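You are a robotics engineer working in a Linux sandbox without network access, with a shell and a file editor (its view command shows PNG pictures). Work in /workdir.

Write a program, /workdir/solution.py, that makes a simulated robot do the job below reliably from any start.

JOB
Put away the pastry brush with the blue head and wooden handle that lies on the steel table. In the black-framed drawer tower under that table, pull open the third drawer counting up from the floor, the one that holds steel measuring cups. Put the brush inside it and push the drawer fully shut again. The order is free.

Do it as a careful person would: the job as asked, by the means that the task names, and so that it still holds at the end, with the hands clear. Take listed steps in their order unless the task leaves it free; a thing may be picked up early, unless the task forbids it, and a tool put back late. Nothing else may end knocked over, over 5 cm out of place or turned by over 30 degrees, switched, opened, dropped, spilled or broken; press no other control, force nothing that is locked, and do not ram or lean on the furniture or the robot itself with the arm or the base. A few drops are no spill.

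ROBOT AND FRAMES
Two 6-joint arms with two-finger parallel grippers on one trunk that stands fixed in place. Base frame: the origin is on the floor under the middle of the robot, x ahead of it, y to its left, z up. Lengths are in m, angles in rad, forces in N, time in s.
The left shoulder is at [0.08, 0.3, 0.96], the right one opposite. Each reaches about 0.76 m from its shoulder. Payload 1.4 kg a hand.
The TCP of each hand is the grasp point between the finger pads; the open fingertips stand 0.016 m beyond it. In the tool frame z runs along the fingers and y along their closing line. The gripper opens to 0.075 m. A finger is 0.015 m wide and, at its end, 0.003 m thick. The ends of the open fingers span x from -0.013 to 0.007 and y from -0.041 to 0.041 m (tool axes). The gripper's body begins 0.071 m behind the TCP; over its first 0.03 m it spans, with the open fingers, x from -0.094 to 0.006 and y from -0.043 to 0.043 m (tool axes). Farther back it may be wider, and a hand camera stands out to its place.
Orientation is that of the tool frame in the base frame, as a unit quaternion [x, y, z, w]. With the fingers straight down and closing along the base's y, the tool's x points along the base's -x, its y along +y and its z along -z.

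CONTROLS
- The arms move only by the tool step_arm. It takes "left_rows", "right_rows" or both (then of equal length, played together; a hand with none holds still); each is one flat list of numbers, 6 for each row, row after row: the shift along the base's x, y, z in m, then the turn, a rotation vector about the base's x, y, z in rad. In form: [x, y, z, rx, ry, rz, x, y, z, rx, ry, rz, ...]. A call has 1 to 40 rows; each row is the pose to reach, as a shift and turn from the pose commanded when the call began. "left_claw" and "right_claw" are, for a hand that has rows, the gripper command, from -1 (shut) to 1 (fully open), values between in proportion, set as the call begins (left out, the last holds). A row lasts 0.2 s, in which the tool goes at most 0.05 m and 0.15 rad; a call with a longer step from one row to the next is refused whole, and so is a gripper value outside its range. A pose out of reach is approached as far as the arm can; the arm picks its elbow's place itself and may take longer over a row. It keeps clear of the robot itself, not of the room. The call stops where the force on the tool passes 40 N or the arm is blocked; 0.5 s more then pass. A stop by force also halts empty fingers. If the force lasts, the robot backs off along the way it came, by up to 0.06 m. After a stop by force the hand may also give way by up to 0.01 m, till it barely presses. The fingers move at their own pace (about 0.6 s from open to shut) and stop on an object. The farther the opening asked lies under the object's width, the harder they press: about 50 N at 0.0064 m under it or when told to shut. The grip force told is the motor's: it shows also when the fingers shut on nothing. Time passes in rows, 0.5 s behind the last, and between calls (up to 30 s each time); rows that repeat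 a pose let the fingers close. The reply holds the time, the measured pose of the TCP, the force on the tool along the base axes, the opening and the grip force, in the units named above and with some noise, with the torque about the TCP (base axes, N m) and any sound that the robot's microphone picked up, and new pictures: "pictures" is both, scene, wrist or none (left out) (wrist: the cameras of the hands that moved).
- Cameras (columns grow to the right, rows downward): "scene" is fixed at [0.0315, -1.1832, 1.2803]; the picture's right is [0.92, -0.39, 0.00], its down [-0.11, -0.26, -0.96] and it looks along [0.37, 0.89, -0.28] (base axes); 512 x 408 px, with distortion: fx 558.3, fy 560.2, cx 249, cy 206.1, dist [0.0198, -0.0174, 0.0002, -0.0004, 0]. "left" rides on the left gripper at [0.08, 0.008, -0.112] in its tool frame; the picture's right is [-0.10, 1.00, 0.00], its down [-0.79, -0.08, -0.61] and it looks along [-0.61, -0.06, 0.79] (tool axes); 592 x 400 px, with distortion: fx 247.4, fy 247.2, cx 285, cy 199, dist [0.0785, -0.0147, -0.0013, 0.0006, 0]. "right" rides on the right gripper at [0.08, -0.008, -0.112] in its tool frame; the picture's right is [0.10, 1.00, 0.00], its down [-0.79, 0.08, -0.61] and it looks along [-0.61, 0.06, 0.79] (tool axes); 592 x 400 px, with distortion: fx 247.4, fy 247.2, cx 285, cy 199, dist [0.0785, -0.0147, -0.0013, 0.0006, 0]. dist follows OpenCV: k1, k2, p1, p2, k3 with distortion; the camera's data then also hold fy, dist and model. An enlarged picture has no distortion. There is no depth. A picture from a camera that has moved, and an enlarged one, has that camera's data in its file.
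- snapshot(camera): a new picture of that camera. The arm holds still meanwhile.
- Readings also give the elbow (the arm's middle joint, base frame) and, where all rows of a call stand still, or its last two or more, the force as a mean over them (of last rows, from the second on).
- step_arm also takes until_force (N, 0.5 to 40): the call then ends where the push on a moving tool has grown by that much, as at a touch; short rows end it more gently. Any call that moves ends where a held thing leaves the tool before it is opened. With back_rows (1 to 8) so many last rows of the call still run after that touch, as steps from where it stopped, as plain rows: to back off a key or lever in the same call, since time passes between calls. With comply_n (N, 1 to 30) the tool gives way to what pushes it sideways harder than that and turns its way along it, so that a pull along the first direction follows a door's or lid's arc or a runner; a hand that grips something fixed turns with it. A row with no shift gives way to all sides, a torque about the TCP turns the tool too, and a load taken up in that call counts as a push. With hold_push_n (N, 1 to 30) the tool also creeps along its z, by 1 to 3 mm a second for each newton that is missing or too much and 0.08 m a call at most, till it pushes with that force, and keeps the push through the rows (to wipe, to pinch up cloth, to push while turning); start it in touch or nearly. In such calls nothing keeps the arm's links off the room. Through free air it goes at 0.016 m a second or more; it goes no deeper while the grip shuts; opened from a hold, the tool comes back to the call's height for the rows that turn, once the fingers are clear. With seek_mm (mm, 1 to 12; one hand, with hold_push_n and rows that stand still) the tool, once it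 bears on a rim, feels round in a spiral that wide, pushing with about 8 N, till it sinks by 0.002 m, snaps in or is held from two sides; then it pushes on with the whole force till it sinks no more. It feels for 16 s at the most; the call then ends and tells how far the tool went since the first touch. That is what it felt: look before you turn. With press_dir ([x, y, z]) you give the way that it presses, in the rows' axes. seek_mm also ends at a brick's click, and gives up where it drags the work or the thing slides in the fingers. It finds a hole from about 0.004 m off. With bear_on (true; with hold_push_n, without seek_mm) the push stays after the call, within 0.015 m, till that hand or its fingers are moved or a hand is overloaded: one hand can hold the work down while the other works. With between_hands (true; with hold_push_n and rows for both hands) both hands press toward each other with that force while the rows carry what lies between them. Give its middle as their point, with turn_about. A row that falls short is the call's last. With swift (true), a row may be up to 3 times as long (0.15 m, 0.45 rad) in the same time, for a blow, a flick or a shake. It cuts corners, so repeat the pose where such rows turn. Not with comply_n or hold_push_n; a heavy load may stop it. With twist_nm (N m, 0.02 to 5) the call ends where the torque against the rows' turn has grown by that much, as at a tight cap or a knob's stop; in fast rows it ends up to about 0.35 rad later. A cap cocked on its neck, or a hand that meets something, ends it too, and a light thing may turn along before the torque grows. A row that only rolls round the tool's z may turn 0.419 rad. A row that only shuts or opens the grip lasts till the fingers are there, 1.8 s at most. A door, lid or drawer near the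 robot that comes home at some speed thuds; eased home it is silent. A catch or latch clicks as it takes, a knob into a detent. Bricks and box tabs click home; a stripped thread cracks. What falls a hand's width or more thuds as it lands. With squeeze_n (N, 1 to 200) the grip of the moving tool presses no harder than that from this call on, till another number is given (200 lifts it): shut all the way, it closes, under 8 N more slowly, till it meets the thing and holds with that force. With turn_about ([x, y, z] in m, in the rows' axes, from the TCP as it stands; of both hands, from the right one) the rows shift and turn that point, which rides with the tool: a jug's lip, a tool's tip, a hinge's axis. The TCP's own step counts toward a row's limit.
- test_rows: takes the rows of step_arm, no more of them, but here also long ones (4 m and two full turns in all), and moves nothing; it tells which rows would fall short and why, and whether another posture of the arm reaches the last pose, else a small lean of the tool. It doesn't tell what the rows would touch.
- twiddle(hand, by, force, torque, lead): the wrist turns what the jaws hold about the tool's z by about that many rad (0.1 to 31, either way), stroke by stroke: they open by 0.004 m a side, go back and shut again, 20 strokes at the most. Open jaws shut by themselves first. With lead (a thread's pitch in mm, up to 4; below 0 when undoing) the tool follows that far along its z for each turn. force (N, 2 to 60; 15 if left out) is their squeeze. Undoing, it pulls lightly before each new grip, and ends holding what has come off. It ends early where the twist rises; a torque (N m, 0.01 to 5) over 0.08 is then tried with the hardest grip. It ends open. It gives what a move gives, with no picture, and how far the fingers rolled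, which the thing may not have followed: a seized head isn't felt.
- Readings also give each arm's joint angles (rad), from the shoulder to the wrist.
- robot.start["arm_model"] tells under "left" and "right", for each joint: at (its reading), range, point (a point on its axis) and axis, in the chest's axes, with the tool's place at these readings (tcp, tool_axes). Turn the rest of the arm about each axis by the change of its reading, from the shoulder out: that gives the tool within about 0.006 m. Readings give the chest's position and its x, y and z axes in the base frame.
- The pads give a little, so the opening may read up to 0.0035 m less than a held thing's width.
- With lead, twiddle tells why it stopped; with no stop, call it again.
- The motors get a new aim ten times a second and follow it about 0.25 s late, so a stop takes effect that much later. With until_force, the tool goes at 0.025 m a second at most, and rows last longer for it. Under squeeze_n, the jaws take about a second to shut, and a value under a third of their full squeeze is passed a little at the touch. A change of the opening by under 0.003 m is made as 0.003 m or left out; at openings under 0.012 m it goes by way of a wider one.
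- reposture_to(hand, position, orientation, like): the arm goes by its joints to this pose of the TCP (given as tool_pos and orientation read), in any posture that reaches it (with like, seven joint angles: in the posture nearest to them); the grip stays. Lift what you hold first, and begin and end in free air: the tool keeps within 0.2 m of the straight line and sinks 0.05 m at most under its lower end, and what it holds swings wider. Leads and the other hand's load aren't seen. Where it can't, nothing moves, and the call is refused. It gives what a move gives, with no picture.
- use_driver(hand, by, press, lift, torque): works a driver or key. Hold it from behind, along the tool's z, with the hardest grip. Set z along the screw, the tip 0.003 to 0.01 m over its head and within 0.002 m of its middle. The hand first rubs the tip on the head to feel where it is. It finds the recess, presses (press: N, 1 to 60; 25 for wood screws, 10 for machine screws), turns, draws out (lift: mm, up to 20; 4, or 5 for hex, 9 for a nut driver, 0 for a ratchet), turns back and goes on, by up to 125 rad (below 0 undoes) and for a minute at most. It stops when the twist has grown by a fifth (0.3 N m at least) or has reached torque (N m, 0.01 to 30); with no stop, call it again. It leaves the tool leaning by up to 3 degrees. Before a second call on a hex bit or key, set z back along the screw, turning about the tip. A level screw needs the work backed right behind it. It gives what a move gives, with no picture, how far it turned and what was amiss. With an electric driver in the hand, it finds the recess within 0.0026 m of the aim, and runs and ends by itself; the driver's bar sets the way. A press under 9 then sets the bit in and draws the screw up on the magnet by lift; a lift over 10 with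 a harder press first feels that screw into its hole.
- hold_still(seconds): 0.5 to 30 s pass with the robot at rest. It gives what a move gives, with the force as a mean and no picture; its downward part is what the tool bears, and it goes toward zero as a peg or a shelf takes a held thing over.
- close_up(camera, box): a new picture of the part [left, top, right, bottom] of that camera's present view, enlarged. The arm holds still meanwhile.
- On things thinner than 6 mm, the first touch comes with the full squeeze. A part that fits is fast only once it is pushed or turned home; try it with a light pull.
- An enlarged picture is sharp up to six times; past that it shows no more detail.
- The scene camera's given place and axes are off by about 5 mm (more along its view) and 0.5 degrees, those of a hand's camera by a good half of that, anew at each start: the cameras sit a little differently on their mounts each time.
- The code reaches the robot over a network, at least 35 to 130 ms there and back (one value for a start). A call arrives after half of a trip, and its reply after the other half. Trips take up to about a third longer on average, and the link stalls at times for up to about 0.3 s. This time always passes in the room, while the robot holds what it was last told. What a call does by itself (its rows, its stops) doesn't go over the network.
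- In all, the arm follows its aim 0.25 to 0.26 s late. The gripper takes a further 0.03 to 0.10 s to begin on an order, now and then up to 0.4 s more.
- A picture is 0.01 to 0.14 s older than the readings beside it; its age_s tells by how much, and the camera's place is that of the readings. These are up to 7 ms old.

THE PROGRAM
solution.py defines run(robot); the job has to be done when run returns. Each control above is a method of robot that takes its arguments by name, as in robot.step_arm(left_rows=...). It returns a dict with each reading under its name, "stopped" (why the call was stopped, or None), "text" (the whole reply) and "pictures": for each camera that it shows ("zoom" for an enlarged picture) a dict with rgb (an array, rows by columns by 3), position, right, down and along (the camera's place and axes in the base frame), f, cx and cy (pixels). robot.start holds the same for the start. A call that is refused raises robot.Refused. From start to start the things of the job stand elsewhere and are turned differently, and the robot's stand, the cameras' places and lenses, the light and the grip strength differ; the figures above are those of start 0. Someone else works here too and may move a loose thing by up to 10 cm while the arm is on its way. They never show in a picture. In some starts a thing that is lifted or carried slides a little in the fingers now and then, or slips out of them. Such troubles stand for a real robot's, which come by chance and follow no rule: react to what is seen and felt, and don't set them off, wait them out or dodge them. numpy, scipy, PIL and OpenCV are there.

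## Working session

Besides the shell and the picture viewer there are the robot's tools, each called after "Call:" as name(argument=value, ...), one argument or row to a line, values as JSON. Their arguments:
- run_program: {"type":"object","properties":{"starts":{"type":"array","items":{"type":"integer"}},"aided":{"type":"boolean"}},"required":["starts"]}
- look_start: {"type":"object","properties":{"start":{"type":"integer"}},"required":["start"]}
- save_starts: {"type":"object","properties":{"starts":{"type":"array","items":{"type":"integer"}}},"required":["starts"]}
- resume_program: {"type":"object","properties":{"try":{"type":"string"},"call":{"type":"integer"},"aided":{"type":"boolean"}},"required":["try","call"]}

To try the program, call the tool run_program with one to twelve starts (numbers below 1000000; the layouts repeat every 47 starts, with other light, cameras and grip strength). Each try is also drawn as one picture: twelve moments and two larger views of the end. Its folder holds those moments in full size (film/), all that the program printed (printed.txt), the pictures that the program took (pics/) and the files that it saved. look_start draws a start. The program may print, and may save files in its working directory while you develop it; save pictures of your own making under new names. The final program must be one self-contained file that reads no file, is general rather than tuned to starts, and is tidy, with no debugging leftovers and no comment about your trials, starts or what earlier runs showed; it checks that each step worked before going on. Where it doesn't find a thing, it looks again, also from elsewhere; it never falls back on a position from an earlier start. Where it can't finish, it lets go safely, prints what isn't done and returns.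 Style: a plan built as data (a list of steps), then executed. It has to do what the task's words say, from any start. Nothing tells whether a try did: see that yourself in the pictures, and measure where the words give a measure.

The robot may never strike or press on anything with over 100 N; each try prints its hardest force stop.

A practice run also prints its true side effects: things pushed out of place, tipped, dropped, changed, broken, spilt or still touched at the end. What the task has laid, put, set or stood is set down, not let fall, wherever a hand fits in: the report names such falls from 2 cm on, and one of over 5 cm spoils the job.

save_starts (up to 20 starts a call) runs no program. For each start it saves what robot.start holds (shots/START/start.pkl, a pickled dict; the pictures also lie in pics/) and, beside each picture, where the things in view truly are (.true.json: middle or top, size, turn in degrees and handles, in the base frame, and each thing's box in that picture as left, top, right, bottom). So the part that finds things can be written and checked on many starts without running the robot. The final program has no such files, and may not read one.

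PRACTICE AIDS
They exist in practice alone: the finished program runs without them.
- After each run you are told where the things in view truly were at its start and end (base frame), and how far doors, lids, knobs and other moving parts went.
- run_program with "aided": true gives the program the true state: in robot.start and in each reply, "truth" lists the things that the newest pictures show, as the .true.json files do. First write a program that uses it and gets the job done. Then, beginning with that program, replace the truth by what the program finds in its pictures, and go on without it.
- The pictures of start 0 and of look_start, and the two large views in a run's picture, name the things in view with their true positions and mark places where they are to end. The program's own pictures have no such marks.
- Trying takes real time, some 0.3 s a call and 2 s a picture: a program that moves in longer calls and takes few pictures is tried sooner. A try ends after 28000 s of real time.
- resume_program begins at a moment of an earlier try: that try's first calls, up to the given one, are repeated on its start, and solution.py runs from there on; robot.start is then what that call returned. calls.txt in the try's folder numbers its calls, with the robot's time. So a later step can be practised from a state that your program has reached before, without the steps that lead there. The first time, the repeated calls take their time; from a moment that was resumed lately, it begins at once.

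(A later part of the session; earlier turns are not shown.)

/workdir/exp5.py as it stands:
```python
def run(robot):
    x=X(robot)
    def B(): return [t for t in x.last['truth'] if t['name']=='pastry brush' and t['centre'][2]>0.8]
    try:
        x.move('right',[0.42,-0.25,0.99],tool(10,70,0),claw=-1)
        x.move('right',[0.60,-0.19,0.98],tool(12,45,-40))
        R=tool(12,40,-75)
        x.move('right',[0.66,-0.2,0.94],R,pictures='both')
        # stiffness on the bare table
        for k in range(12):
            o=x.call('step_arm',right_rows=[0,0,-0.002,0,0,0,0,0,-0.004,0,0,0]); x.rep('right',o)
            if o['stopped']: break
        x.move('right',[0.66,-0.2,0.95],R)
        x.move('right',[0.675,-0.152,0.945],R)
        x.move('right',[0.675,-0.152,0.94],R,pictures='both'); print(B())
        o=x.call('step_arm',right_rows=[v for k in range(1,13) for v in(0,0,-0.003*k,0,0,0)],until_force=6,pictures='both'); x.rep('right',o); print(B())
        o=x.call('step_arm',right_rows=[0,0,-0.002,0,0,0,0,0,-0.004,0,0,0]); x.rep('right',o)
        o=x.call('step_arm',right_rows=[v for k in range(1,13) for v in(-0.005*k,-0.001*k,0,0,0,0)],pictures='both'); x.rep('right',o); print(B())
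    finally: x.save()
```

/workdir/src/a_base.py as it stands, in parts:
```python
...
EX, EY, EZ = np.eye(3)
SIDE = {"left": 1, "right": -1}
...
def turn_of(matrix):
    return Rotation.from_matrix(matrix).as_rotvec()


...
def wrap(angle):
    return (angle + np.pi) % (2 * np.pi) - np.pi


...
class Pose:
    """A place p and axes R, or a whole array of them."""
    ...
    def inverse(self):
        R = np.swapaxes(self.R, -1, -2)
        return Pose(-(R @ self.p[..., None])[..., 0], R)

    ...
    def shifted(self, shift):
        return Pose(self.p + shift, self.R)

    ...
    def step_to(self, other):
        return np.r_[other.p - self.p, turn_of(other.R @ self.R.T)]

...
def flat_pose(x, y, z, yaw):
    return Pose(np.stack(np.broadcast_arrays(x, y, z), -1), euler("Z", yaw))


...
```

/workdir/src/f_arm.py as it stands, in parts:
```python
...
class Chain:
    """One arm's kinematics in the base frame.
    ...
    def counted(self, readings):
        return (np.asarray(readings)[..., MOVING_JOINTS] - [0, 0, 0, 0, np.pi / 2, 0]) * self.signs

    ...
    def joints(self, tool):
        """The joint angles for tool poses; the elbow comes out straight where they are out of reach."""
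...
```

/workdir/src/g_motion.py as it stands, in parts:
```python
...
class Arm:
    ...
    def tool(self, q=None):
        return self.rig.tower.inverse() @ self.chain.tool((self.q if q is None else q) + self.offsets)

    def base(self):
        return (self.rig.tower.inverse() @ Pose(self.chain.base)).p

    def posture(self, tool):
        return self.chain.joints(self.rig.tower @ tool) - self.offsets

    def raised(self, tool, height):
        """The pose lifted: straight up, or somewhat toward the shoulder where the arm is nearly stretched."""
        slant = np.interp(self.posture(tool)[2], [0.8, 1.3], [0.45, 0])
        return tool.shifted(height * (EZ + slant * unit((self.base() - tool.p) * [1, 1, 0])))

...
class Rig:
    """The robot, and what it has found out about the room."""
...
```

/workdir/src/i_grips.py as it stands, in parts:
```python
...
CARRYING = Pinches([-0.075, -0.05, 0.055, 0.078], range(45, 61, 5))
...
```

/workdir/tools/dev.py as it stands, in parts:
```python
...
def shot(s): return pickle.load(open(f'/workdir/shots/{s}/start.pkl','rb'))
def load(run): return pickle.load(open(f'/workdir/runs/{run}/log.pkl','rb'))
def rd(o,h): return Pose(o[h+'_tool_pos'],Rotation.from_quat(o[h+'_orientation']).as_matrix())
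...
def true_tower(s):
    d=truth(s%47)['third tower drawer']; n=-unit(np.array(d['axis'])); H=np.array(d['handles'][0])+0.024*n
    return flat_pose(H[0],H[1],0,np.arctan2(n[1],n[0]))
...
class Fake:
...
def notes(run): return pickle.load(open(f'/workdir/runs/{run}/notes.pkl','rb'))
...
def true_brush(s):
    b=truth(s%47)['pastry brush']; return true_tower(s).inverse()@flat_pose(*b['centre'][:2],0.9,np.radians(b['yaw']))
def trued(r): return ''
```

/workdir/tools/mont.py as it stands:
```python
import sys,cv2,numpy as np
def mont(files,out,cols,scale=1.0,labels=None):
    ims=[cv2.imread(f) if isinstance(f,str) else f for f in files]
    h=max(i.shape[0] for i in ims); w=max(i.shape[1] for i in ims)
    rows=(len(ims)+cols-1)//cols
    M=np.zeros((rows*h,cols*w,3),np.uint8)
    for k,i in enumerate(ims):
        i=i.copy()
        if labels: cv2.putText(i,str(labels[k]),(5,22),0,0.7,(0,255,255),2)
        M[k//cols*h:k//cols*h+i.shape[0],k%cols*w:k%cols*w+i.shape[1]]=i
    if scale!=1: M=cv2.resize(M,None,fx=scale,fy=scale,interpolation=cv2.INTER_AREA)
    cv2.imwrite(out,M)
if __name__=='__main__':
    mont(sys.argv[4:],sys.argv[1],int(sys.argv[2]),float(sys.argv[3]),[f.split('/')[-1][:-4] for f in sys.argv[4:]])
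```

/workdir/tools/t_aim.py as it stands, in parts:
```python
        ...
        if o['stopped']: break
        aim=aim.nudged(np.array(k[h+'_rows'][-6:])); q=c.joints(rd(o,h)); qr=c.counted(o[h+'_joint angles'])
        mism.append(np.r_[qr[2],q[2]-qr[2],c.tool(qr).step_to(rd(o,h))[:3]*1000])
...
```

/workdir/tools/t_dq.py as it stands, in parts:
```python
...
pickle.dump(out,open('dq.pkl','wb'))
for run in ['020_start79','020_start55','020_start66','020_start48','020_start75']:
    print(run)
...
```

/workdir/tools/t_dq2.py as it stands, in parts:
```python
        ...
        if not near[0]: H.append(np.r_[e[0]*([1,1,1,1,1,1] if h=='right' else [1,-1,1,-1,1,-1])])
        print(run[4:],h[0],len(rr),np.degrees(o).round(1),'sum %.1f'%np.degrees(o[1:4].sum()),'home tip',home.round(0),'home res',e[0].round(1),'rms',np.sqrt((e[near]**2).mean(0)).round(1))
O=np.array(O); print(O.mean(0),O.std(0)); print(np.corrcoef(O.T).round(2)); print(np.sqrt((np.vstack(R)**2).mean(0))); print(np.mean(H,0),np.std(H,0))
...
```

```bash
cd /workdir/tools; cat > t_dq3.py <<'EOF'
from dev import *
from scipy.optimize import least_squares
D=pickle.load(open('dq.pkl','rb')); O=[];R=[];H=[];S=[]
for run,rows in D.items():
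    s=int(run.split('start')[1]); T=true_tower(s); st=load(run)[0][2]
    for h in ('left','right'):
        ch=Chain(st,h); rr=[r for r in rows if r[0]==h]
        if len(rr)<5: continue
        home=ch.joints(rd(st,h))
        def res(x):
            o=x[:6]; sh=x[6:]-(ch.tool(home+o).p-ch.tool(home).p)
            return np.array([ch.tool(r[2]+o).shifted(sh).step_to(T@Pose(*r[5]))*np.repeat([1000,57.3],3) for r in rr])
        w=np.array([np.repeat([1/10,1/0.7],3) if r[1]==0 else np.repeat([1/3,1/0.5],3) for r in rr])
        x=least_squares(lambda x:np.r_[(res(x)*w).ravel(),x[:6]/0.06,x[6:]/0.01],np.zeros(9)).x; e=res(x); O.append(np.degrees(x[:6])); S.append(x[6:]*1000*[1,SIDE[h],1])
        near=np.array([r[1]>0 for r in rr]); R.append(e[near]); 
        if not near[0]: H.append(np.r_[e[0]*([1,1,1,1,1,1] if h=='right' else [1,-1,1,-1,1,-1])])
        print(run[4:],h[0],len(rr),np.degrees(x[:6]).round(1),'shift',(x[6:]*1000).round(0),'home res',e[0].round(1),'rms',np.sqrt((e[near]**2).mean(0)).round(1))
O=np.array(O); print(O.mean(0),O.std(0)); print(np.corrcoef(O.T).round(2)); print(np.sqrt((np.vstack(R)**2).mean(0))); print(np.mean(H,0),np.std(H,0)); print(np.mean(S,0),np.std(S,0))
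EOF
python t_dq3.py | cut -c1-175
```

```text
start52 l 8 [ 0.1  0.2  1.7 -4.5 -0.7 -2.3] shift [ 5. -0. -8.] home res [-0.7 -7.8  4.9 -0.7  0.   0.7] rms [1.3 3.9 1.3 0.4 0.5 0.9]
start52 r 6 [ 0.2 -0.9  2.6 -6.   1.5  0.8] shift [ 2.  2. -3.] home res [-2.5  7.7  4.7  0.3 -0.3 -0.7] rms [3.6 2.1 1.1 0.6 0.3 0.3]
start54 l 8 [-0.6  2.3 -1.2 -1.2 -2.4 -1.4] shift [ 9.  0. -2.] home res [ -7.3 -10.3   0.8  -0.1   0.1   0.2] rms [2.1 2.6 2.2 0.2 0.3 0.4]
start72 r 11 [ 0.3 -1.2  1.4 -0.6  1.3  0.7] shift [-7.  6. -4.] home res [ 2.1 -0.3  8.8  0.7 -0.2 -0.8] rms [1.4 2.  2.2 0.2 0.2 0.2]
start82 l 8 [-0.1 -0.4  3.4 -4.7 -0.4  4.9] shift [  6.  -3. -10.] home res [-3.4 -0.6  5.8 -0.   0.2  0.3] rms [1.9 2.5 1.2 0.5 0.2 0.5]
start119 r 12 [ 0.3 -0.6  0.9 -0.7  1.2  1. ] shift [-5.  6. -2.] home res [ 1.2  0.6  9.6  0.5 -0.1 -0.9] rms [1.9 1.9 1.2 0.4 0.3 0.4]
start50 r 9 [-0.3  0.8  0.1 -1.2  0.9 -2.1] shift [ 3. -0. -4.] home res [-5.6  5.4  4.9 -0.   0.1 -0.6] rms [2.6 1.9 1.6 0.3 0.4 0.4]
start67 l 8 [-0.4  1.7  0.6 -2.8 -3.1  1.1] shift [ 8. -1. -2.] home res [-1.1 -0.6  0.5 -0.   0.2  0.3] rms [3.1 2.5 2.6 0.2 0.3 0.7]
start74 r 11 [-0.1  0.8 -0.9 -3.9  0.6 -1.2] shift [ 6. -5.  0.] home res [-7.6 12.   2.2  0.2  0.1 -1. ] rms [5.6 2.9 1.2 0.4 0.3 0.4]
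start77 l 12 [-0.1 -0.8  3.2 -1.2 -0.7 -2.2] shift [  8.  -1. -11.] home res [-4.8 -2.8  5.4 -0.4 -0.2  0.6] rms [1.5 2.2 1.7 0.2 0.2 0.4]
start81 l 6 [ 0.2 -1.6  1.6 -4.7 -1.5  3.7] shift [ 2.  1. -7.] home res [  3.8 -10.3   3.    0.3  -0.8   1. ] rms [3.3 3.9 4.  0.2 0.5 0.5]
start81 r 12 [-0.6  0.9  0.9  0.5  0.7  0.2] shift [ 0. -0. -4.] home res [-2.4  6.9  4.2  0.6 -0.5 -0.8] rms [4.1 4.1 1.9 0.8 0.4 0.5]
start166 r 9 [ 0.6  0.2  1.1 -1.4  1.4  1.1] shift [ 7. -1. -6.] home res [-2.5  8.   3.7  0.5 -0.3 -1. ] rms [2.1 1.7 1.9 0.2 0.3 0.3]
start58 l 8 [ 0.3 -0.6  2.1 -2.1 -1.   3. ] shift [ 2.  3. -8.] home res [-5.4 -4.3  5.1  0.2  0.3  0.7] rms [2.1 2.6 2.3 0.3 0.2 0.4]
start59 l 8 [-0.3  0.6  2.4  1.   0.7  0.5] shift [ 8. -2. -9.] home res [-11.5   1.6  11.5  -0.1  -0.3   0.2] rms [1.7 2.2 1.2 0.2 0.2 0.5]
start59 r 5 [-1.   1.   0.6  3.7  0.7 -3.4] shift [ 0. -3. -3.] home res [ -2.5 -10.7   0.3   0.4  -1.    0. ] rms [2.1 1.5 1.7 0.2 0.3 0.3]
start68 l 7 [ 1.8 -0.2  2.  -0.8  4.2 -0.5] shift [ 1.  0. -7.] home res [-2.3 -6.2  6.6 -0.2 -0.2  1.1] rms [2.8 2.1 1.9 0.2 0.4 0.5]
start69 l 8 [-0.1  0.6  0.9  1.9 -1.  -1. ] shift [ 9. -2. -6.] home res [-3.7 -5.6  2.7 -0.1 -0.3  0.6] rms [3.2 1.5 1.  0.2 0.2 0.2]
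start73 r 8 [ 0.1 -0.3  1.9 -0.9  2.6  0.1] shift [ 2.  3. -7.] home res [-0.9  2.6  3.8  0.4 -0.  -0.8] rms [2.2 2.4 1.  0.4 0.4 0.4]
start78 l 7 [ 0.9  0.4  1.  -2.4  1.7 -1.5] shift [-3.  2. -4.] home res [-0.9 -6.1  8.8 -0.3 -0.1  1.1] rms [2.1 4.2 1.5 0.2 0.4 0.4]
start98 l 7 [-0.8  1.4 -1.5 -5.1 -1.4 -2.2] shift [6. 3. 1.] home res [-1.7 -6.5 -0.7  0.2  0.   0.8] rms [3.1 3.3 1.2 0.4 0.5 0.2]
start127 l 7 [ 0.2 -0.6  2.2  0.1  0.1 -2.8] shift [ 2.  1. -6.] home res [-3.1 -1.1  4.6 -0.3 -0.3  0.9] rms [3.5 3.5 2.7 0.3 0.3 0.5]
start48 l 7 [-0.3  0.6  0.8 -1.8 -2.   2.9] shift [ 6.  2. -5.] home res [-2.7 -9.9  2.7 -0.2 -0.   0.7] rms [2.7 2.9 1.1 0.4 0.3 0.5]
start49 r 7 [ 0.3 -0.9  1.8 -2.8  0.2  0.4] shift [ 5. -2. -9.] home res [-2.8  5.5  3.7  0.6 -0.1 -0.9] rms [1.3 1.2 1.6 0.2 0.3 0.4]
start53 l 5 [0.6 1.5 0.8 2.2 0.5 0.2] shift [ 5.  2. -5.] home res [-5.9 -8.7  3.9  0.4 -0.2  0.8] rms [2.  2.3 1.4 0.4 0.1 0.4]
start55 l 6 [ 1.3  1.2  1.6  5.6  1.5 -0.1] shift [1. 1. 0.] home res [-2.9 -6.5  3.5  0.6 -0.6  0.5] rms [2.2 3.  1.4 0.3 0.2 0.4]
start66 l 8 [-0.7  0.2  1.7 -0.7 -1.8  3.6] shift [11. -1. -3.] home res [-3.9 -1.8  2.4 -0.3 -0.2  0.4] rms [4.2 4.6 2.1 0.1 0.2 0.3]
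start75 l 7 [0.2 0.8 1.3 0.7 0.  1.8] shift [ 5.  0. -6.] home res [-5.5 -6.3  6.4 -0.1 -0.1  0.5] rms [1.1 3.3 1.3 0.3 0.3 0.5]
start79 l 6 [ 0.  -0.  -0.  -6.8  0.4  0.7] shift [2. 3. 1.] home res [-0.8 -8.1 -3.8  0.4 -0.2  0.4] rms [0.8 2.8 0.7 0.1 0.1 0.5]
[ 0.077  0.253  1.203 -1.402  0.145  0.208] [0.593 0.921 1.141 2.78  1.547 2.037]
[[ 1.   -0.32  0.35  0.13  0.63  0.08]
 [-0.32  1.   -0.65  0.34 -0.28 -0.31]
 [ 0.35 -0.65  1.    0.08  0.22  0.35]
 [ 0.13  0.34  0.08  1.    0.21 -0.24]
 [ 0.63 -0.28  0.22  0.21  1.   -0.22]
 [ 0.08 -0.31  0.35 -0.24 -0.22  1.  ]]
[2.753 2.817 1.77  0.346 0.314 0.439]
[-3.006  4.821  4.142  0.167 -0.173 -0.651] [2.988 4.556 3.127 0.339 0.281 0.284]
[ 3.702 -0.046 -4.752] [4.203 2.494 3.092]
```

```bash
cd /workdir/tools; cat > q.py <<'EOF'
from dev import *
for run in ['020_start79','020_start55','019_start98','019_start59','020_start48']:
    L=load(run); st=L[0][2]
    for h in ('left','right'):
        ch=Chain(st,h); d=[]
        for n,k,o in L[::6]:
            q=ch.counted(o[h+'_joint angles']); d.append(np.r_[ch.tool(q).step_to(rd(o,h))*np.repeat([1000,57.3],3), np.degrees(ch.joints(rd(o,h))-q)])
        d=np.array(d); print(run,h,ch.base.round(4),d.mean(0).round(1),d.std(0).round(1)[:6], np.array(st[h+'_elbow']), st[h+'_joint angles'])
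EOF
python q.py
```

```text
020_start79 left [0.06 0.3  0.96] [ 0.1  0.1  0.1 -0.  -0.   0.   0.  -0.  -0.  -0.   0.   0. ] [0.2 0.2 0.3 0.  0.1 0.1] [0.199 0.3   1.196] [-0.002, 0.468, 0.0, 1.607, 1.059, 1.566, -0.005]
020_start79 right [ 0.06 -0.3   0.96] [-0.2  0.1 -0.1  0.1  0.1 -0.  -0.   0.   0.   0.  -0.1  0. ] [0.3 0.2 0.3 0.  0.  0.1] [ 0.199 -0.299  1.196] [0.005, 0.468, 0.0, 1.628, 1.045, 1.576, -0.005]
020_start55 left [0.06 0.3  0.96] [ 0.1 -0.3  0.  -0.  -0.  -0.  -0.   0.  -0.   0.   0.  -0. ] [0.3 0.3 0.3 0.  0.1 0. ] [0.198 0.299 1.196] [0.003, 0.463, 0.0, 1.632, 1.042, 1.566, -0.005]
020_start55 right [ 0.06 -0.3   0.96] [-0.   0.  -0.2  0.   0.  -0.1 -0.   0.   0.  -0.   0.   0.1] [0.3 0.3 0.2 0.1 0.1 0. ] [ 0.199 -0.299  1.196] [0.005, 0.468, 0.0, 1.628, 1.045, 1.578, -0.005]
019_start98 left [0.06 0.3  0.96] [-0.2 -0.1  0.1  0.  -0.   0.  -0.  -0.   0.1 -0.  -0.  -0. ] [0.3 0.4 0.2 0.1 0.1 0.1] [0.198 0.301 1.196] [-0.009, 0.466, 0.0, 1.616, 1.068, 1.576, -0.005]
019_start98 right [ 0.06 -0.3   0.96] [-0.2  0.  -0.  -0.  -0.  -0.   0.  -0.1  0.1 -0.1  0.   0. ] [0.2 0.2 0.3 0.  0.1 0. ] [ 0.199 -0.299  1.196] [0.005, 0.468, 0.0, 1.628, 1.052, 1.576, -0.005]
019_start59 left [0.06 0.3  0.96] [ 0.2  0.   0.1 -0.  -0.  -0.   0.   0.  -0.1  0.   0.   0. ] [0.3 0.4 0.4 0.1 0.1 0. ] [0.199 0.301 1.196] [-0.005, 0.468, 0.0, 1.627, 1.038, 1.576, -0.005]
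019_start59 right [ 0.06 -0.3   0.96] [ 0.1  0.2  0.   0.  -0.   0.   0.   0.  -0.  -0.  -0.   0. ] [0.3 0.3 0.3 0.  0.1 0. ] [ 0.2   -0.299  1.195] [0.003, 0.469, 0.0, 1.632, 1.04, 1.566, -0.003]
020_start48 left [0.06 0.3  0.96] [-0.   0.  -0.1 -0.   0.  -0.   0.  -0.   0.  -0.   0.   0. ] [0.2 0.3 0.2 0.  0.1 0.1] [0.199 0.299 1.196] [0.003, 0.468, 0.0, 1.628, 1.044, 1.581, -0.003]
020_start48 right [ 0.06 -0.3   0.96] [-0.1  0.  -0.2  0.   0.  -0.  -0.   0.   0.  -0.  -0.   0. ] [0.2 0.3 0.2 0.  0.1 0.1] [ 0.199 -0.301  1.196] [-0.005, 0.468, 0.0, 1.628, 1.042, 1.581, -0.005]
```

```bash
cd /workdir/tools; cat > t_cal.py <<'EOF'
from dev import *
import os
from scipy.optimize import least_squares
D=pickle.load(open('dq.pkl','rb'))
if not os.path.exists('top.pkl'):
    TOP={}
    for run in D:
        L=load(run); s=int(run.split('start')[1]); T=true_tower(s); rows=[]
        for n in notes(run):
            if n['tag']=='close' and n['share']>0.8 and n['count']>40:
                b=[t for t in L[n['i']][2].get('truth',[]) if t['name']=='pastry brush' and t['centre'][2]>0.89]
                if not b: continue
                ch=Chain(L[0][2],n['hand']); q=ch.joints(rd(L[n['i']][2],n['hand']))
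                B=Pose(*n['pose']); tool=Pose(*n['tool']); Bt=T.inverse()@flat_pose(*b[0]['centre'][:2],0.9005,np.radians(b[0]['yaw']))
                rows.append((n['hand'],n['i'],q,(Bt@B.inverse()@tool).p,(Bt@B.inverse()@tool).yaw))
        TOP[run]=(rows,{h:(Chain(L[0][2],h).__dict__,Chain(L[0][2],h).joints(rd(L[0][2],h))) for h in SIDE})
    pickle.dump(TOP,open('top.pkl','wb'))
TOP=pickle.load(open('top.pkl','rb'))
def evaluate(model,spread,sh,mean=np.zeros(9),k=1.0):
    E=[];N=[]
    for run,rows in D.items():
        top,arms=TOP[run]; ch={}
        for h in SIDE: ch[h]=Chain.__new__(Chain); ch[h].__dict__.update(arms[h][0])
        home={h:arms[h][1] for h in SIDE}; T=true_tower(int(run.split('start')[1]))
        def pred(x,h,q):
            e=(x[3:12] if h=='left' else x[12:])+mean; tower=flat_pose(T.p[0]+x[0],T.p[1]+x[1],0,T.yaw+x[2])
            d=ch[h].tool(home[h]+e[:6]).p-ch[h].tool(home[h]).p
            return tower.inverse()@ch[h].tool(q+e[:6]).shifted(e[6:]-d if model=='B' else 0),d
        def fit(upto):
            S={h:[r for r in rows if r[0]==h and r[1]<upto] for h in SIDE}
            S={h:(np.array([r[2] for r in v]),Pose([r[5][0] for r in v],[r[5][1] for r in v])) for h,v in S.items() if v}
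            def res(x):
                o=[x[3:]/np.tile(np.r_[np.radians(spread),[sh]*3],2)]
                for h,(q,P) in S.items():
                    p,d=pred(x,h,q); far=np.linalg.norm((P@Pose([0.08,0,-0.112])).p-[0,0,0.6],axis=1)[:,None]
                    o+=[((P.p-p.p)/(0.001+0.03*far**2)/k).ravel(),(turn_of(P.R@np.swapaxes(p.R,1,2))/(0.005+0.04*far**2)/k).ravel()]
                    if model=='A': o.append(d/0.004)
                return np.concatenate(o)
            return least_squares(res,np.zeros(21),x_scale=0.01,max_nfev=6).x
        if top:
            x=fit(top[0][1])
            for h,i,q,p,yaw in top[:1]: t=pred(x,h,q)[0]; E.append(np.r_[(p-t.p)*1000*[1,SIDE[h],1],np.degrees(wrap(yaw-t.yaw))])
        nxt=[r for r in rows if r[1]>12]
        if nxt:
            r=nxt[0]; x=fit(r[1]); N.append(pred(x,r[0],r[2])[0].step_to(Pose(*r[5]))*np.repeat([1000,57.3],3))
    E,N=np.array(E),np.array(N)
    print(model,spread,sh,k,len(E),'top mean',E.mean(0).round(1),'rms',np.sqrt((E**2).mean(0)).round(1),'max',np.abs(E).max(0).round(0),'| bar rms',np.sqrt((N**2).mean(0)).round(1))
evaluate('A',[1,1.5,2,2.5,2,4],0.005)
evaluate('B',[0.8,1,1.2,3,1.8,3],0.005)
evaluate('B',[0.8,1,1.2,3,1.8,3],0.003)
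evaluate('B',[0.6,0.7,0.9,3,1.8,2.5],0.003)
evaluate('B',[0.6,0.7,0.9,3,1.8,2.5],0.003,np.r_[np.radians([0,0.25,1.2,-1.4,0,0]),0.0037,0,-0.0048])
EOF
python t_cal.py
```

```text
A [1, 1.5, 2, 2.5, 2, 4] 0.005 1.0 24 top mean [-8.1 -0.2  2.6  0.1] rms [12.6  5.4  3.9  0.6] max [31. 11.  8.  1.] | bar rms [6.9 5.4 2.5 0.4 0.4 0.5]
B [0.8, 1, 1.2, 3, 1.8, 3] 0.005 1.0 24 top mean [-9.3 -0.   2.8  0.1] rms [13.5  4.7  4.1  0.6] max [32. 10.  9.  1.] | bar rms [2.8 5.2 2.6 0.4 0.3 0.5]
B [0.8, 1, 1.2, 3, 1.8, 3] 0.003 1.0 24 top mean [-9.4  0.3  2.7  0.1] rms [13.6  4.8  4.   0.6] max [31. 10.  8.  1.] | bar rms [2.9 5.3 2.5 0.4 0.3 0.5]
B [0.6, 0.7, 0.9, 3, 1.8, 2.5] 0.003 1.0 24 top mean [-8.9  0.2  2.5  0.1] rms [13.3  4.8  3.8  0.6] max [31. 10.  8.  1.] | bar rms [2.8 5.5 2.6 0.4 0.3 0.5]
B [0.6, 0.7, 0.9, 3, 1.8, 2.5] 0.003 1.0 24 top mean [-12.5   1.8   6.3   0.1] rms [16.1  5.3  7.   0.6] max [35. 12. 12.  1.] | bar rms [2.8 4.7 2.6 0.4 0.3 0.5]
```

```bash
cd /workdir/tools; sed -e "s/for h,i,q,p,yaw in top\[:1\]: t=pred(x,h,q)\[0\]; E.append(\(.*\))$/for h,i,q,p,yaw in top[:3]: t=pred(x,h,q)[0]; E.append(\1); print(run,h,i,E[-1].round(1),p.round(3),np.degrees(q).round(),np.degrees(x[3:9] if h=='left' else x[12:18]).round(1))/" -e '/^evaluate/d' t_cal.py > q.py; echo "evaluate('B',[0.8,1,1.2,3,1.8,3],0.005)" >> q.py; python q.py
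```

```text
014_start52 right 40 [-23.7  -5.3   1.9   0.3] [-0.024 -0.191  0.947] [15. 50. 49. 44.  8. 11.] [ 0.3 -0.   0.4 -4.5  0.9  0.5]
014_start52 right 61 [-15.2  -1.    4.1   0.5] [-0.142 -0.199  0.948] [18. 28. 81. 46.  7. 15.] [ 0.3 -0.   0.4 -4.5  0.9  0.5]
014_start54 left 51 [-7.5 -5.8  6.1 -0.1] [ 0.006 -0.024  0.949] [-25.  57.  37.  45. -18. -19.] [ 0.2  1.2 -0.2 -1.2 -2.1 -1.3]
014_start54 left 71 [-4.3 -3.7  5.7 -0.3] [-0.125 -0.012  0.947] [-32.  40.  61.  63. -29. -57.] [ 0.2  1.2 -0.2 -1.2 -2.1 -1.3]
014_start72 right 67 [-23.9  -2.8  -4.    0.7] [ 0.022 -0.258  0.944] [-10.  60.  30.  54.  28.  31.] [-0.  -0.4  0.1 -0.1  1.2  0.6]
014_start82 right 37 [-11.2  -6.4   5.    1.1] [ 0.002 -0.278  0.948] [ 7. 56. 53. 14.  5. 64.] [-0.1 -0.1  0.2 -0.8  1.1 -1.4]
014_start82 right 51 [-2.3 -3.6  2.8  0.9] [-0.044 -0.271  0.948] [13. 46. 63. 16. 11.  9.] [-0.1 -0.1  0.2 -0.8  1.1 -1.4]
014_start82 left 70 [-20.    0.5   1.3   0. ] [-0.166  0.02   0.946] [-23.  49.  46.  57. -17. -33.] [-0.1  0.3  0.6 -2.2 -0.6  4.8]
015_start119 right 74 [-0.1  2.3  2.  -0.2] [ 0.03  -0.259  0.952] [-9. 51. 47. 45. 28. 32.] [ 0.  -0.   0.1 -0.6  0.9  0.9]
015_start50 right 51 [-31.6  10.2   1.1   0.5] [ 0.022 -0.063  0.949] [  9.  55.  42.  37. -16. -11.] [-0.2  0.5  0.2 -0.8  0.9 -2. ]
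015_start50 right 67 [-6.4 -5.4  4.6  0.2] [-0.142 -0.036  0.948] [26. 33. 70. 67. 33. 75.] [-0.2  0.5  0.2 -0.8  0.9 -2. ]
015_start67 right 33 [-4.2  0.8  2.6 -1.1] [-0.132 -0.166  0.945] [ 17.  30.  97. -12. -23. -10.] [-0.1  0.1  0.3  1.3  1.6 -1. ]
015_start67 left 52 [-1.4  0.4  5.4  0.2] [-0.153 -0.05   0.95 ] [-27.  42.  61.  36.  -3.  -7.] [ 0.1  0.6  0.1 -1.  -2.8  1. ]
015_start74 right 44 [-21.9   6.4   4.3   0.7] [-0.044 -0.058  0.947] [23. 55. 39. 50.  3.  6.] [ 0.1  0.2 -0.2 -3.5  0.8 -0.7]
015_start77 left 55 [-2.5 -4.6  2.2  0.5] [-0.12  -0.019  0.949] [-20.  51.  41.  64.  29.  51.] [ 0.4 -0.3  0.6  1.  -0.5 -2. ]
015_start77 left 73 [ 1.6 -4.3 -0.6  0.4] [-0.127 -0.024  0.948] [-26.  42.  56.  51.   2.   5.] [ 0.4 -0.3  0.6  1.  -0.5 -2. ]
015_start81 right 51 [-29.2   3.7   3.6   0.8] [ 0.004 -0.094  0.952] [18. 58. 33. 46. -4. -4.] [-0.4  0.9  0.7  0.2  0.   0. ]
019_start166 right 76 [-0.3  4.3  2.6 -0.2] [ 0.09  -0.247  0.951] [-13.  56.  40.  37.  20.  28.] [-0.3  0.1  0.2 -0.5  1.1  1. ]
019_start166 right 96 [3.7 4.5 2.  0.4] [-0.091 -0.241  0.95 ] [ 4. 31. 77. 46. 38. 52.] [-0.3  0.1  0.2 -0.5  1.1  1. ]
019_start58 left 43 [-4.3 -5.4 -4.  -0.2] [-0.101 -0.061  0.949] [-33.  48.  47.  51.   9.   9.] [ 0.3  0.1  0.5 -1.1 -0.9  2.9]
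019_start59 left 42 [-11.1   1.7   2.4   0.3] [-0.053 -0.047  0.948] [-27.  38.  66.  36. -18. -22.] [0.1 0.6 1.4 2.  1.  0.4]
019_start68 right 69 [-12.3  -3.2   5.1   0.3] [-0.026 -0.196  0.952] [ 19.  49.  52.  32.  17. -25.] [0.  0.6 0.8 2.5 1.1 0.2]
019_start68 right 82 [-5.   7.5  4.7  0.6] [-0.095 -0.193  0.953] [ 11.  41.  58.  49. -24. -36.] [0.  0.6 0.8 2.5 1.1 0.2]
019_start69 left 43 [-1.1 -2.9  2.  -1.1] [-0.058 -0.167  0.942] [-37.  47.  69.  -4.  -8.  -3.] [ 0.6  0.3  0.2  3.1 -1.  -1.1]
019_start69 left 68 [-5.1 -3.   3.  -0.8] [-0.063 -0.168  0.949] [-37.  52.  52.  16.  -9.  -5.] [ 0.6  0.3  0.2  3.1 -1.  -1.1]
019_start69 left 85 [-2.3 -5.6  2.4  0.1] [-0.131 -0.169  0.951] [-40.  44.  58.  28.  -6.  -6.] [ 0.6  0.3  0.2  3.1 -1.  -1.1]
019_start73 left 41 [-4.4 -0.2 -1.3 -0.4] [-0.086 -0.042  0.948] [-36.  51.  53.  16.  11.   9.] [ 0.2  0.1  0.6  3.5  0.6 -0.9]
019_start73 right 58 [-0.1 -0.9  1.3 -0. ] [-0.111 -0.05   0.95 ] [23. 32. 76. 32. 13. 18.] [0.2 0.1 0.4 0.5 2.3 0.4]
019_start78 right 43 [-4.2 -6.5  8.5  0.5] [-0.068 -0.29   0.951] [ -3.  45.  55.  52. -36. -50.] [-0.5 -0.1  0.4  0.6  0.2  2.9]
019_start78 right 62 [ 3.8 -1.9  4.2  0.3] [-0.112 -0.265  0.951] [ 9. 32. 73. 44.  4.  4.] [-0.5 -0.1  0.4  0.6  0.2  2.9]
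019_start98 right 40 [-13.9  -5.3   5.6   0.8] [-0.061 -0.168  0.947] [25. 55. 44. 45. 42. 36.] [ 0.  -0.1  0.1 -2.1 -0.7  2.1]
019_start98 right 56 [ 3.  -1.5  2.   0.3] [-0.121 -0.169  0.95 ] [23. 39. 64. 48. 19. 25.] [ 0.  -0.1  0.1 -2.1 -0.7  2.1]
020_start127 right 55 [-8.9  7.1  6.4  0.2] [-0.042 -0.192  0.952] [29. 50. 46. 55. 38. 51.] [-0.2  0.2  0.3  2.6 -1.2 -1.6]
020_start127 right 72 [-1.7  3.9  1.   0.4] [-0.119 -0.176  0.95 ] [31. 35. 66. 56. 24. 48.] [-0.2  0.2  0.3  2.6 -1.2 -1.6]
020_start48 right 41 [2.9 0.8 4.7 0.1] [-0.102 -0.206  0.951] [19. 38. 64. 48. 23. 39.] [ 0.1  0.2  0.5  0.9 -0.8 -2.9]
020_start49 right 37 [ 3.2 -1.2  1.4  0.3] [-0.005 -0.201  0.952] [ 8. 40. 65. 36. -4. -5.] [ 0.1 -0.1  0.2 -1.9 -0.1  0.4]
020_start53 right 56 [-9.1  2.3  5.4 -1.1] [ 0.026 -0.253  0.951] [ 16.  53.  46.  39.  24. -15.] [-0.   0.3  0.6 -0.3 -1.5 -2.9]
020_start66 left 42 [-1.1  4.9  2.2 -0.3] [-0.11  -0.061  0.946] [-33.  39.  69.  29. -17. -23.] [-0.1  0.1  0.5  0.7 -1.7  3.6]
020_start75 right 42 [-3.3  4.7  2.3  0.4] [-0.093 -0.09   0.95 ] [36. 44. 57. 43. 20. 24.] [ 0.2  0.3  0.5 -1.9 -0.3  0.8]
B [0.8, 1, 1.2, 3, 1.8, 3] 0.005 1.0 39 top mean [-7.1 -0.4  2.9  0.2] rms [11.5  4.4  3.8  0.6] max [32. 10.  9.  1.] | bar rms [2.8 5.2 2.6 0.4 0.3 0.5]
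```

```bash
cd /workdir/tools; cat > q.py <<'EOF'
from dev import *
L=load('020_start53'); ch=Chain(L[0][2],'right')
for i in (67,68,69,70):
    n,k,o=L[i]; print(i,o['stopped'],'|',o['text'][:700].replace('\n',' ; ')); print([x for x in o if not x.startswith(('left','right'))]); print(np.array(k['right_rows']).reshape(-1,6)[:12]*1000); print(ch.joints(rd(o,'right')), ch.counted(o['right_joint angles']))
import re,os,collections
C=collections.Counter()
for run in sorted(os.listdir('/workdir/runs')):
    if run[:3] in ('014','015','019','020'):
        for i,(n,k,o) in enumerate(load(run)):
            for line in o.get('text','').split('\n'):
                if not re.match(r'(t|left_\w+|right_\w+|chest \w+|left_joint angles|right_joint angles):',line): C[re.sub(r'[-\d.]+','#',line)[:150]]+=1
for k,v in C.most_common(30): print(v,k)
EOF
python q.py
```

```text
67 None | t: 177.2 ; left_tool_pos: [0.3994, 0.3063, 0.8862] ; left_orientation: [0.0, 1.0, 0.004, 0.003] ; left_ft_force: [-1.2, 0.1, 0.0] ; left_mean force: [-1.43, -0.27, -0.1] ; left_moment: [-0.03, -0.01, 0.0] ; left_gripper_width: 0.0749 ; left_grip_force: 0.0 ; left_joint angles: [-0.014, 0.468, 0.0, 1.618, 1.049, 1.58, -0.014] ; left_elbow: [0.1989, 0.3021, 1.196] ; right_tool_pos: [0.5781, -0.1843, 1.0154] ; right_orientation: [-0.095, 0.908, -0.217, 0.347] ; right_ft_force: [3.5, 1.9, 1.3] ; right_mean force: [2.76, 1.93, 0.02] ; right_moment: [-0.03, 0.02, -0.05] ; right_gripper_width: 0.0602 ; right_grip_force: 0.1 ; right_joint angles: [0.398, 0.67, 0.0, 0.962, 0.873, 2.168, -0.012] ; right_elbow: [0.2299, -0.229, 1.1667] ; r
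['stopped', 'text', 't', 'chest position', 'chest axes', 'truth', 'pictures']
[[0. 0. 0. 0. 0. 0.]
 [0. 0. 0. 0. 0. 0.]
 [0. 0. 0. 0. 0. 0.]]
[ 0.398  0.671  0.962  0.873  0.597 -0.013] [ 0.398  0.67   0.962  0.873  0.597 -0.012]
68 None | t: 179.8 ; left_tool_pos: [0.3995, 0.3063, 0.8862] ; left_orientation: [0.0, 1.0, 0.004, 0.003] ; left_ft_force: [-1.9, -0.3, -0.4] ; left_moment: [-0.02, -0.04, 0.0] ; left_gripper_width: 0.0749 ; left_grip_force: 0.0 ; left_joint angles: [-0.014, 0.468, 0.0, 1.618, 1.049, 1.58, -0.014] ; left_elbow: [0.1989, 0.3021, 1.196] ; right_tool_pos: [0.5599, -0.1706, 1.0046] ; right_orientation: [0.092, 0.968, -0.022, 0.233] ; right_ft_force: [-4.1, -0.2, -0.6] ; right_moment: [-0.05, -0.04, 0.02] ; right_gripper_width: 0.0602 ; right_grip_force: 0.1 ; right_joint angles: [0.284, 0.958, 0.0, 0.321, 1.438, 1.78, 0.431] ; right_elbow: [0.2861, -0.2339, 1.1118] ; right joints allow a turn about the tool's z of: [1.571, 0.0] ; chest posi
['stopped', 'text', 't', 'chest position', 'chest axes', 'truth', 'pictures']
[[  -2.152    3.063    1.193    8.552   -0.68   -47.354]
 [  -6.898    9.162    4.064   22.43    -8.785 -142.217]
 [  -6.333   10.4    -12.022   87.445   44.937 -168.882]
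 [  -7.382   10.632  -15.937  174.333   82.794 -186.183]
 [  -9.286   11.197  -18.718  260.221  121.368 -206.57 ]
 [ -11.896   12.045  -20.345  345.11   160.552 -229.744]
 [ -15.074   13.119  -20.808  429.013  200.262 -255.428]
 [ -16.835   13.723  -20.602  470.602  220.297 -269.13 ]
 [ -17.753   14.038  -20.391  491.307  230.356 -276.183]
 [ -17.753   14.038  -20.391  491.307  230.356 -276.183]]
[0.286 0.951 0.333 1.431 0.209 0.43 ] [0.284 0.958 0.321 1.438 0.209 0.431]
69 None | t: 181.1 ; left_tool_pos: [0.3995, 0.3063, 0.8862] ; left_orientation: [0.0, 1.0, 0.004, 0.003] ; left_ft_force: [-1.0, -0.5, 0.6] ; left_moment: [-0.04, -0.01, 0.01] ; left_gripper_width: 0.0749 ; left_grip_force: 0.1 ; left_joint angles: [-0.014, 0.468, 0.0, 1.618, 1.049, 1.58, -0.014] ; left_elbow: [0.1989, 0.3021, 1.196] ; right_tool_pos: [0.5593, -0.1711, 1.0049] ; right_orientation: [0.096, 0.968, -0.022, 0.231] ; right_ft_force: [-0.6, 0.3, -0.8] ; right_moment: [-0.04, -0.06, 0.08] ; right_gripper_width: 0.0602 ; right_grip_force: 0.1 ; right_joint angles: [0.284, 0.965, 0.0, 0.302, 1.45, 1.78, 0.436] ; right_elbow: [0.288, -0.2328, 1.1099] ; right hand out of reach, approached as far as the arm can: row 1 (row 1: th
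['stopped', 'text', 't', 'chest position', 'chest axes', 'truth', 'pictures']
[[  -0.625    4.183    6.45     2.521   14.229  -46.251]
 [  -9.046    9.851   12.782    2.565   46.127 -117.07 ]
 [ -25.947    9.307   -0.35    -7.582  119.476  -54.464]
 [ -47.228    7.555  -14.835  -13.351  192.912    8.594]
 [ -69.694    0.728  -30.149  -15.798  261.161   60.713]
 [ -80.588  -24.267  -44.521  -19.619  305.757   60.832]
 [ -94.504  -47.792  -58.767  -19.047  349.221   61.368]
 [-111.202  -69.578  -72.787  -14.339  391.311   62.29 ]
 [-130.429  -89.396  -86.487   -5.746  431.813   63.567]
 [-151.918 -107.046  -99.785    6.487  470.536   65.163]
 [-163.425 -115.005 -106.26    13.894  489.177   66.07 ]
 [-169.354 -118.759 -109.45    17.907  498.309   66.549]]
[0.285 0.98  0.272 1.467 0.209 0.437] [0.284 0.965 0.302 1.45  0.209 0.436]
70 None | t: 183.0 ; left_tool_pos: [0.3995, 0.3063, 0.8862] ; left_orientation: [0.0, 1.0, 0.004, 0.003] ; left_ft_force: [-1.1, 0.0, 0.4] ; left_moment: [-0.01, -0.03, 0.01] ; left_gripper_width: 0.0749 ; left_grip_force: 0.0 ; left_joint angles: [-0.014, 0.468, 0.0, 1.618, 1.049, 1.58, -0.014] ; left_elbow: [0.1989, 0.3021, 1.196] ; right_tool_pos: [0.5599, -0.1707, 1.0049] ; right_orientation: [0.095, 0.968, -0.021, 0.232] ; right_ft_force: [-1.6, -0.7, 0.3] ; right_moment: [-0.02, -0.03, 0.03] ; right_gripper_width: 0.0602 ; right_grip_force: 0.1 ; right_joint angles: [0.284, 0.977, 0.0, 0.278, 1.461, 1.78, 0.435] ; right_elbow: [0.2889, -0.2328, 1.107] ; right hand out of reach, approached as far as the arm can: row 1 (row 1: th
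['stopped', 'text', 't', 'chest position', 'chest axes', 'truth', 'pictures']
[[  14.293    4.238    6.776  -10.565  -21.401   -8.294]
 [  42.035   14.306   20.961  -29.763  -66.93   -26.198]
 [  68.407   26.583   35.991  -45.981 -116.443  -46.092]
 [  93.04    41.186   51.862  -58.589 -170.457  -68.34 ]
 [ 115.45    58.243   68.551  -66.717 -229.635  -93.432]
 [ 134.975   77.885   85.993  -69.119 -294.827 -122.042]
 [ 150.666  100.214  104.041  -63.962 -367.1   -155.112]
 [ 161.132  125.199  122.353  -48.482 -447.671 -193.944]
 [ 151.623  103.017  113.898  -57.728 -391.393 -160.017]
 [ 134.611   78.281  100.919  -61.128 -326.665 -123.269]
 [ 113.701   57.084   87.34   -57.325 -269.969  -91.869]
 [  93.463   41.327   67.13   -52.924 -206.661  -68.161]]
[0.285 0.978 0.278 1.461 0.208 0.435] [0.284 0.977 0.278 1.461 0.209 0.435]
1327 right joints allow a turn about the tool's z of: [#, #]
1211 left joints allow a turn about the tool's z of: [#, #]
906 left_mean force: [#, #, #]
906 right_mean force: [#, #, #]
204 stops so far: #, the hardest at # N
18 stopped in row # (right hand): the force on the tool changed by as much as was asked; the commanded pose now lies on the row's line, as far along as t
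13 heard: thud
9 right hand out of reach, approached as far as the arm can: row # (row #: the arm can't take that pose from this posture; short by # m and # rad)
8 stopped in row # (left hand): the force on the tool changed by as much as was asked; the commanded pose now lies on the row's line, as far along as th
3 stopped in row # (right hand): the force on the tool passed its limit at # N (the readings are from after the stop); the commanded pose is now the mea
2 right hand out of reach, approached as far as the arm can: row # (row #: joint # at its end (# is at the shoulder); short by # m and # rad)
```

```bash
cd /workdir/tools; cat > q.py <<'EOF'
from dev import *
import os
for run in sorted(os.listdir('/workdir/runs')):
    if run[:3] in ('014','015','019','020'):
        for i,(n,k,o) in enumerate(load(run)):
            for line in o.get('text','').split('\n'):
                if 'out of reach' in line and (i<71 or '53' not in run): print(run,i,len(k.get('right_rows',k.get('left_rows')))//6,line, o['right_joint angles'])
                if 'thud' in line: print(run,i,line,end=' | ')
L=load('020_start53'); ch=Chain(L[0][2],'right'); print(np.degrees(ch.low),np.degrees(ch.high))
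n=[n for n in notes('020_start53') if n['tag']=='brush'][-1]; rig=Rig(Fake(L[0][2])); rig.tower=Pose(*n['tower']); a=rig.arms[1]; a.offsets=n['off']
k=np.flatnonzero((CARRYING.station==0.078)&(CARRYING.pitch>1.04))[0]; g=Pose(*n['pose'])@CARRYING.tools[k]
print(a.posture(g),a.posture(a.raised(g,0.085)),a.posture(g.shifted(0.085*EZ)))
EOF
python q.py
```

```text
014_start52 89 heard: thud | 014_start54 93 heard: thud | 014_start82 97 heard: thud | 015_start119 116 heard: thud | 015_start50 95 heard: thud | 015_start67 77 heard: thud | 015_start74 97 heard: thud | 015_start77 105 heard: thud | 015_start81 106 heard: thud | 019_start166 137 heard: thud | 019_start59 76 heard: thud | 019_start73 88 heard: thud | 019_start78 94 heard: thud | 020_start53 37 14 right hand out of reach, approached as far as the arm can: row 11 (row 11: joint 4 at its end (1 is at the shoulder); short by 0.007 m and 0.052 rad) [0.054, 0.757, 0.0, 0.654, 1.525, 1.065, -1.126]
020_start53 46 8 right hand out of reach, approached as far as the arm can: row 6 (row 6: joint 4 at its end (1 is at the shoulder); short by 0.005 m and 0.017 rad) [0.117, 0.677, 0.0, 0.682, 1.527, 1.199, -0.899]
020_start53 69 13 right hand out of reach, approached as far as the arm can: row 1 (row 1: the arm can't take that pose from this posture; short by 0.007 m and 0.035 rad) [0.284, 0.965, 0.0, 0.302, 1.45, 1.78, 0.436]
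020_start53 70 18 right hand out of reach, approached as far as the arm can: row 1 (row 1: the arm can't take that pose from this posture; short by 0.016 m and 0.017 rad) [0.284, 0.977, 0.0, 0.278, 1.461, 1.78, 0.435]
[-148.  -88.    2.  -88.  -88. -118.] [173. 118. 175.  88.  88. 118.]
[0.255 0.822 0.96  0.842 0.149 0.267] [0.256 0.746 0.75  1.129 0.15  0.268] [0.255 1.029 0.225 1.37  0.149 0.267]
```

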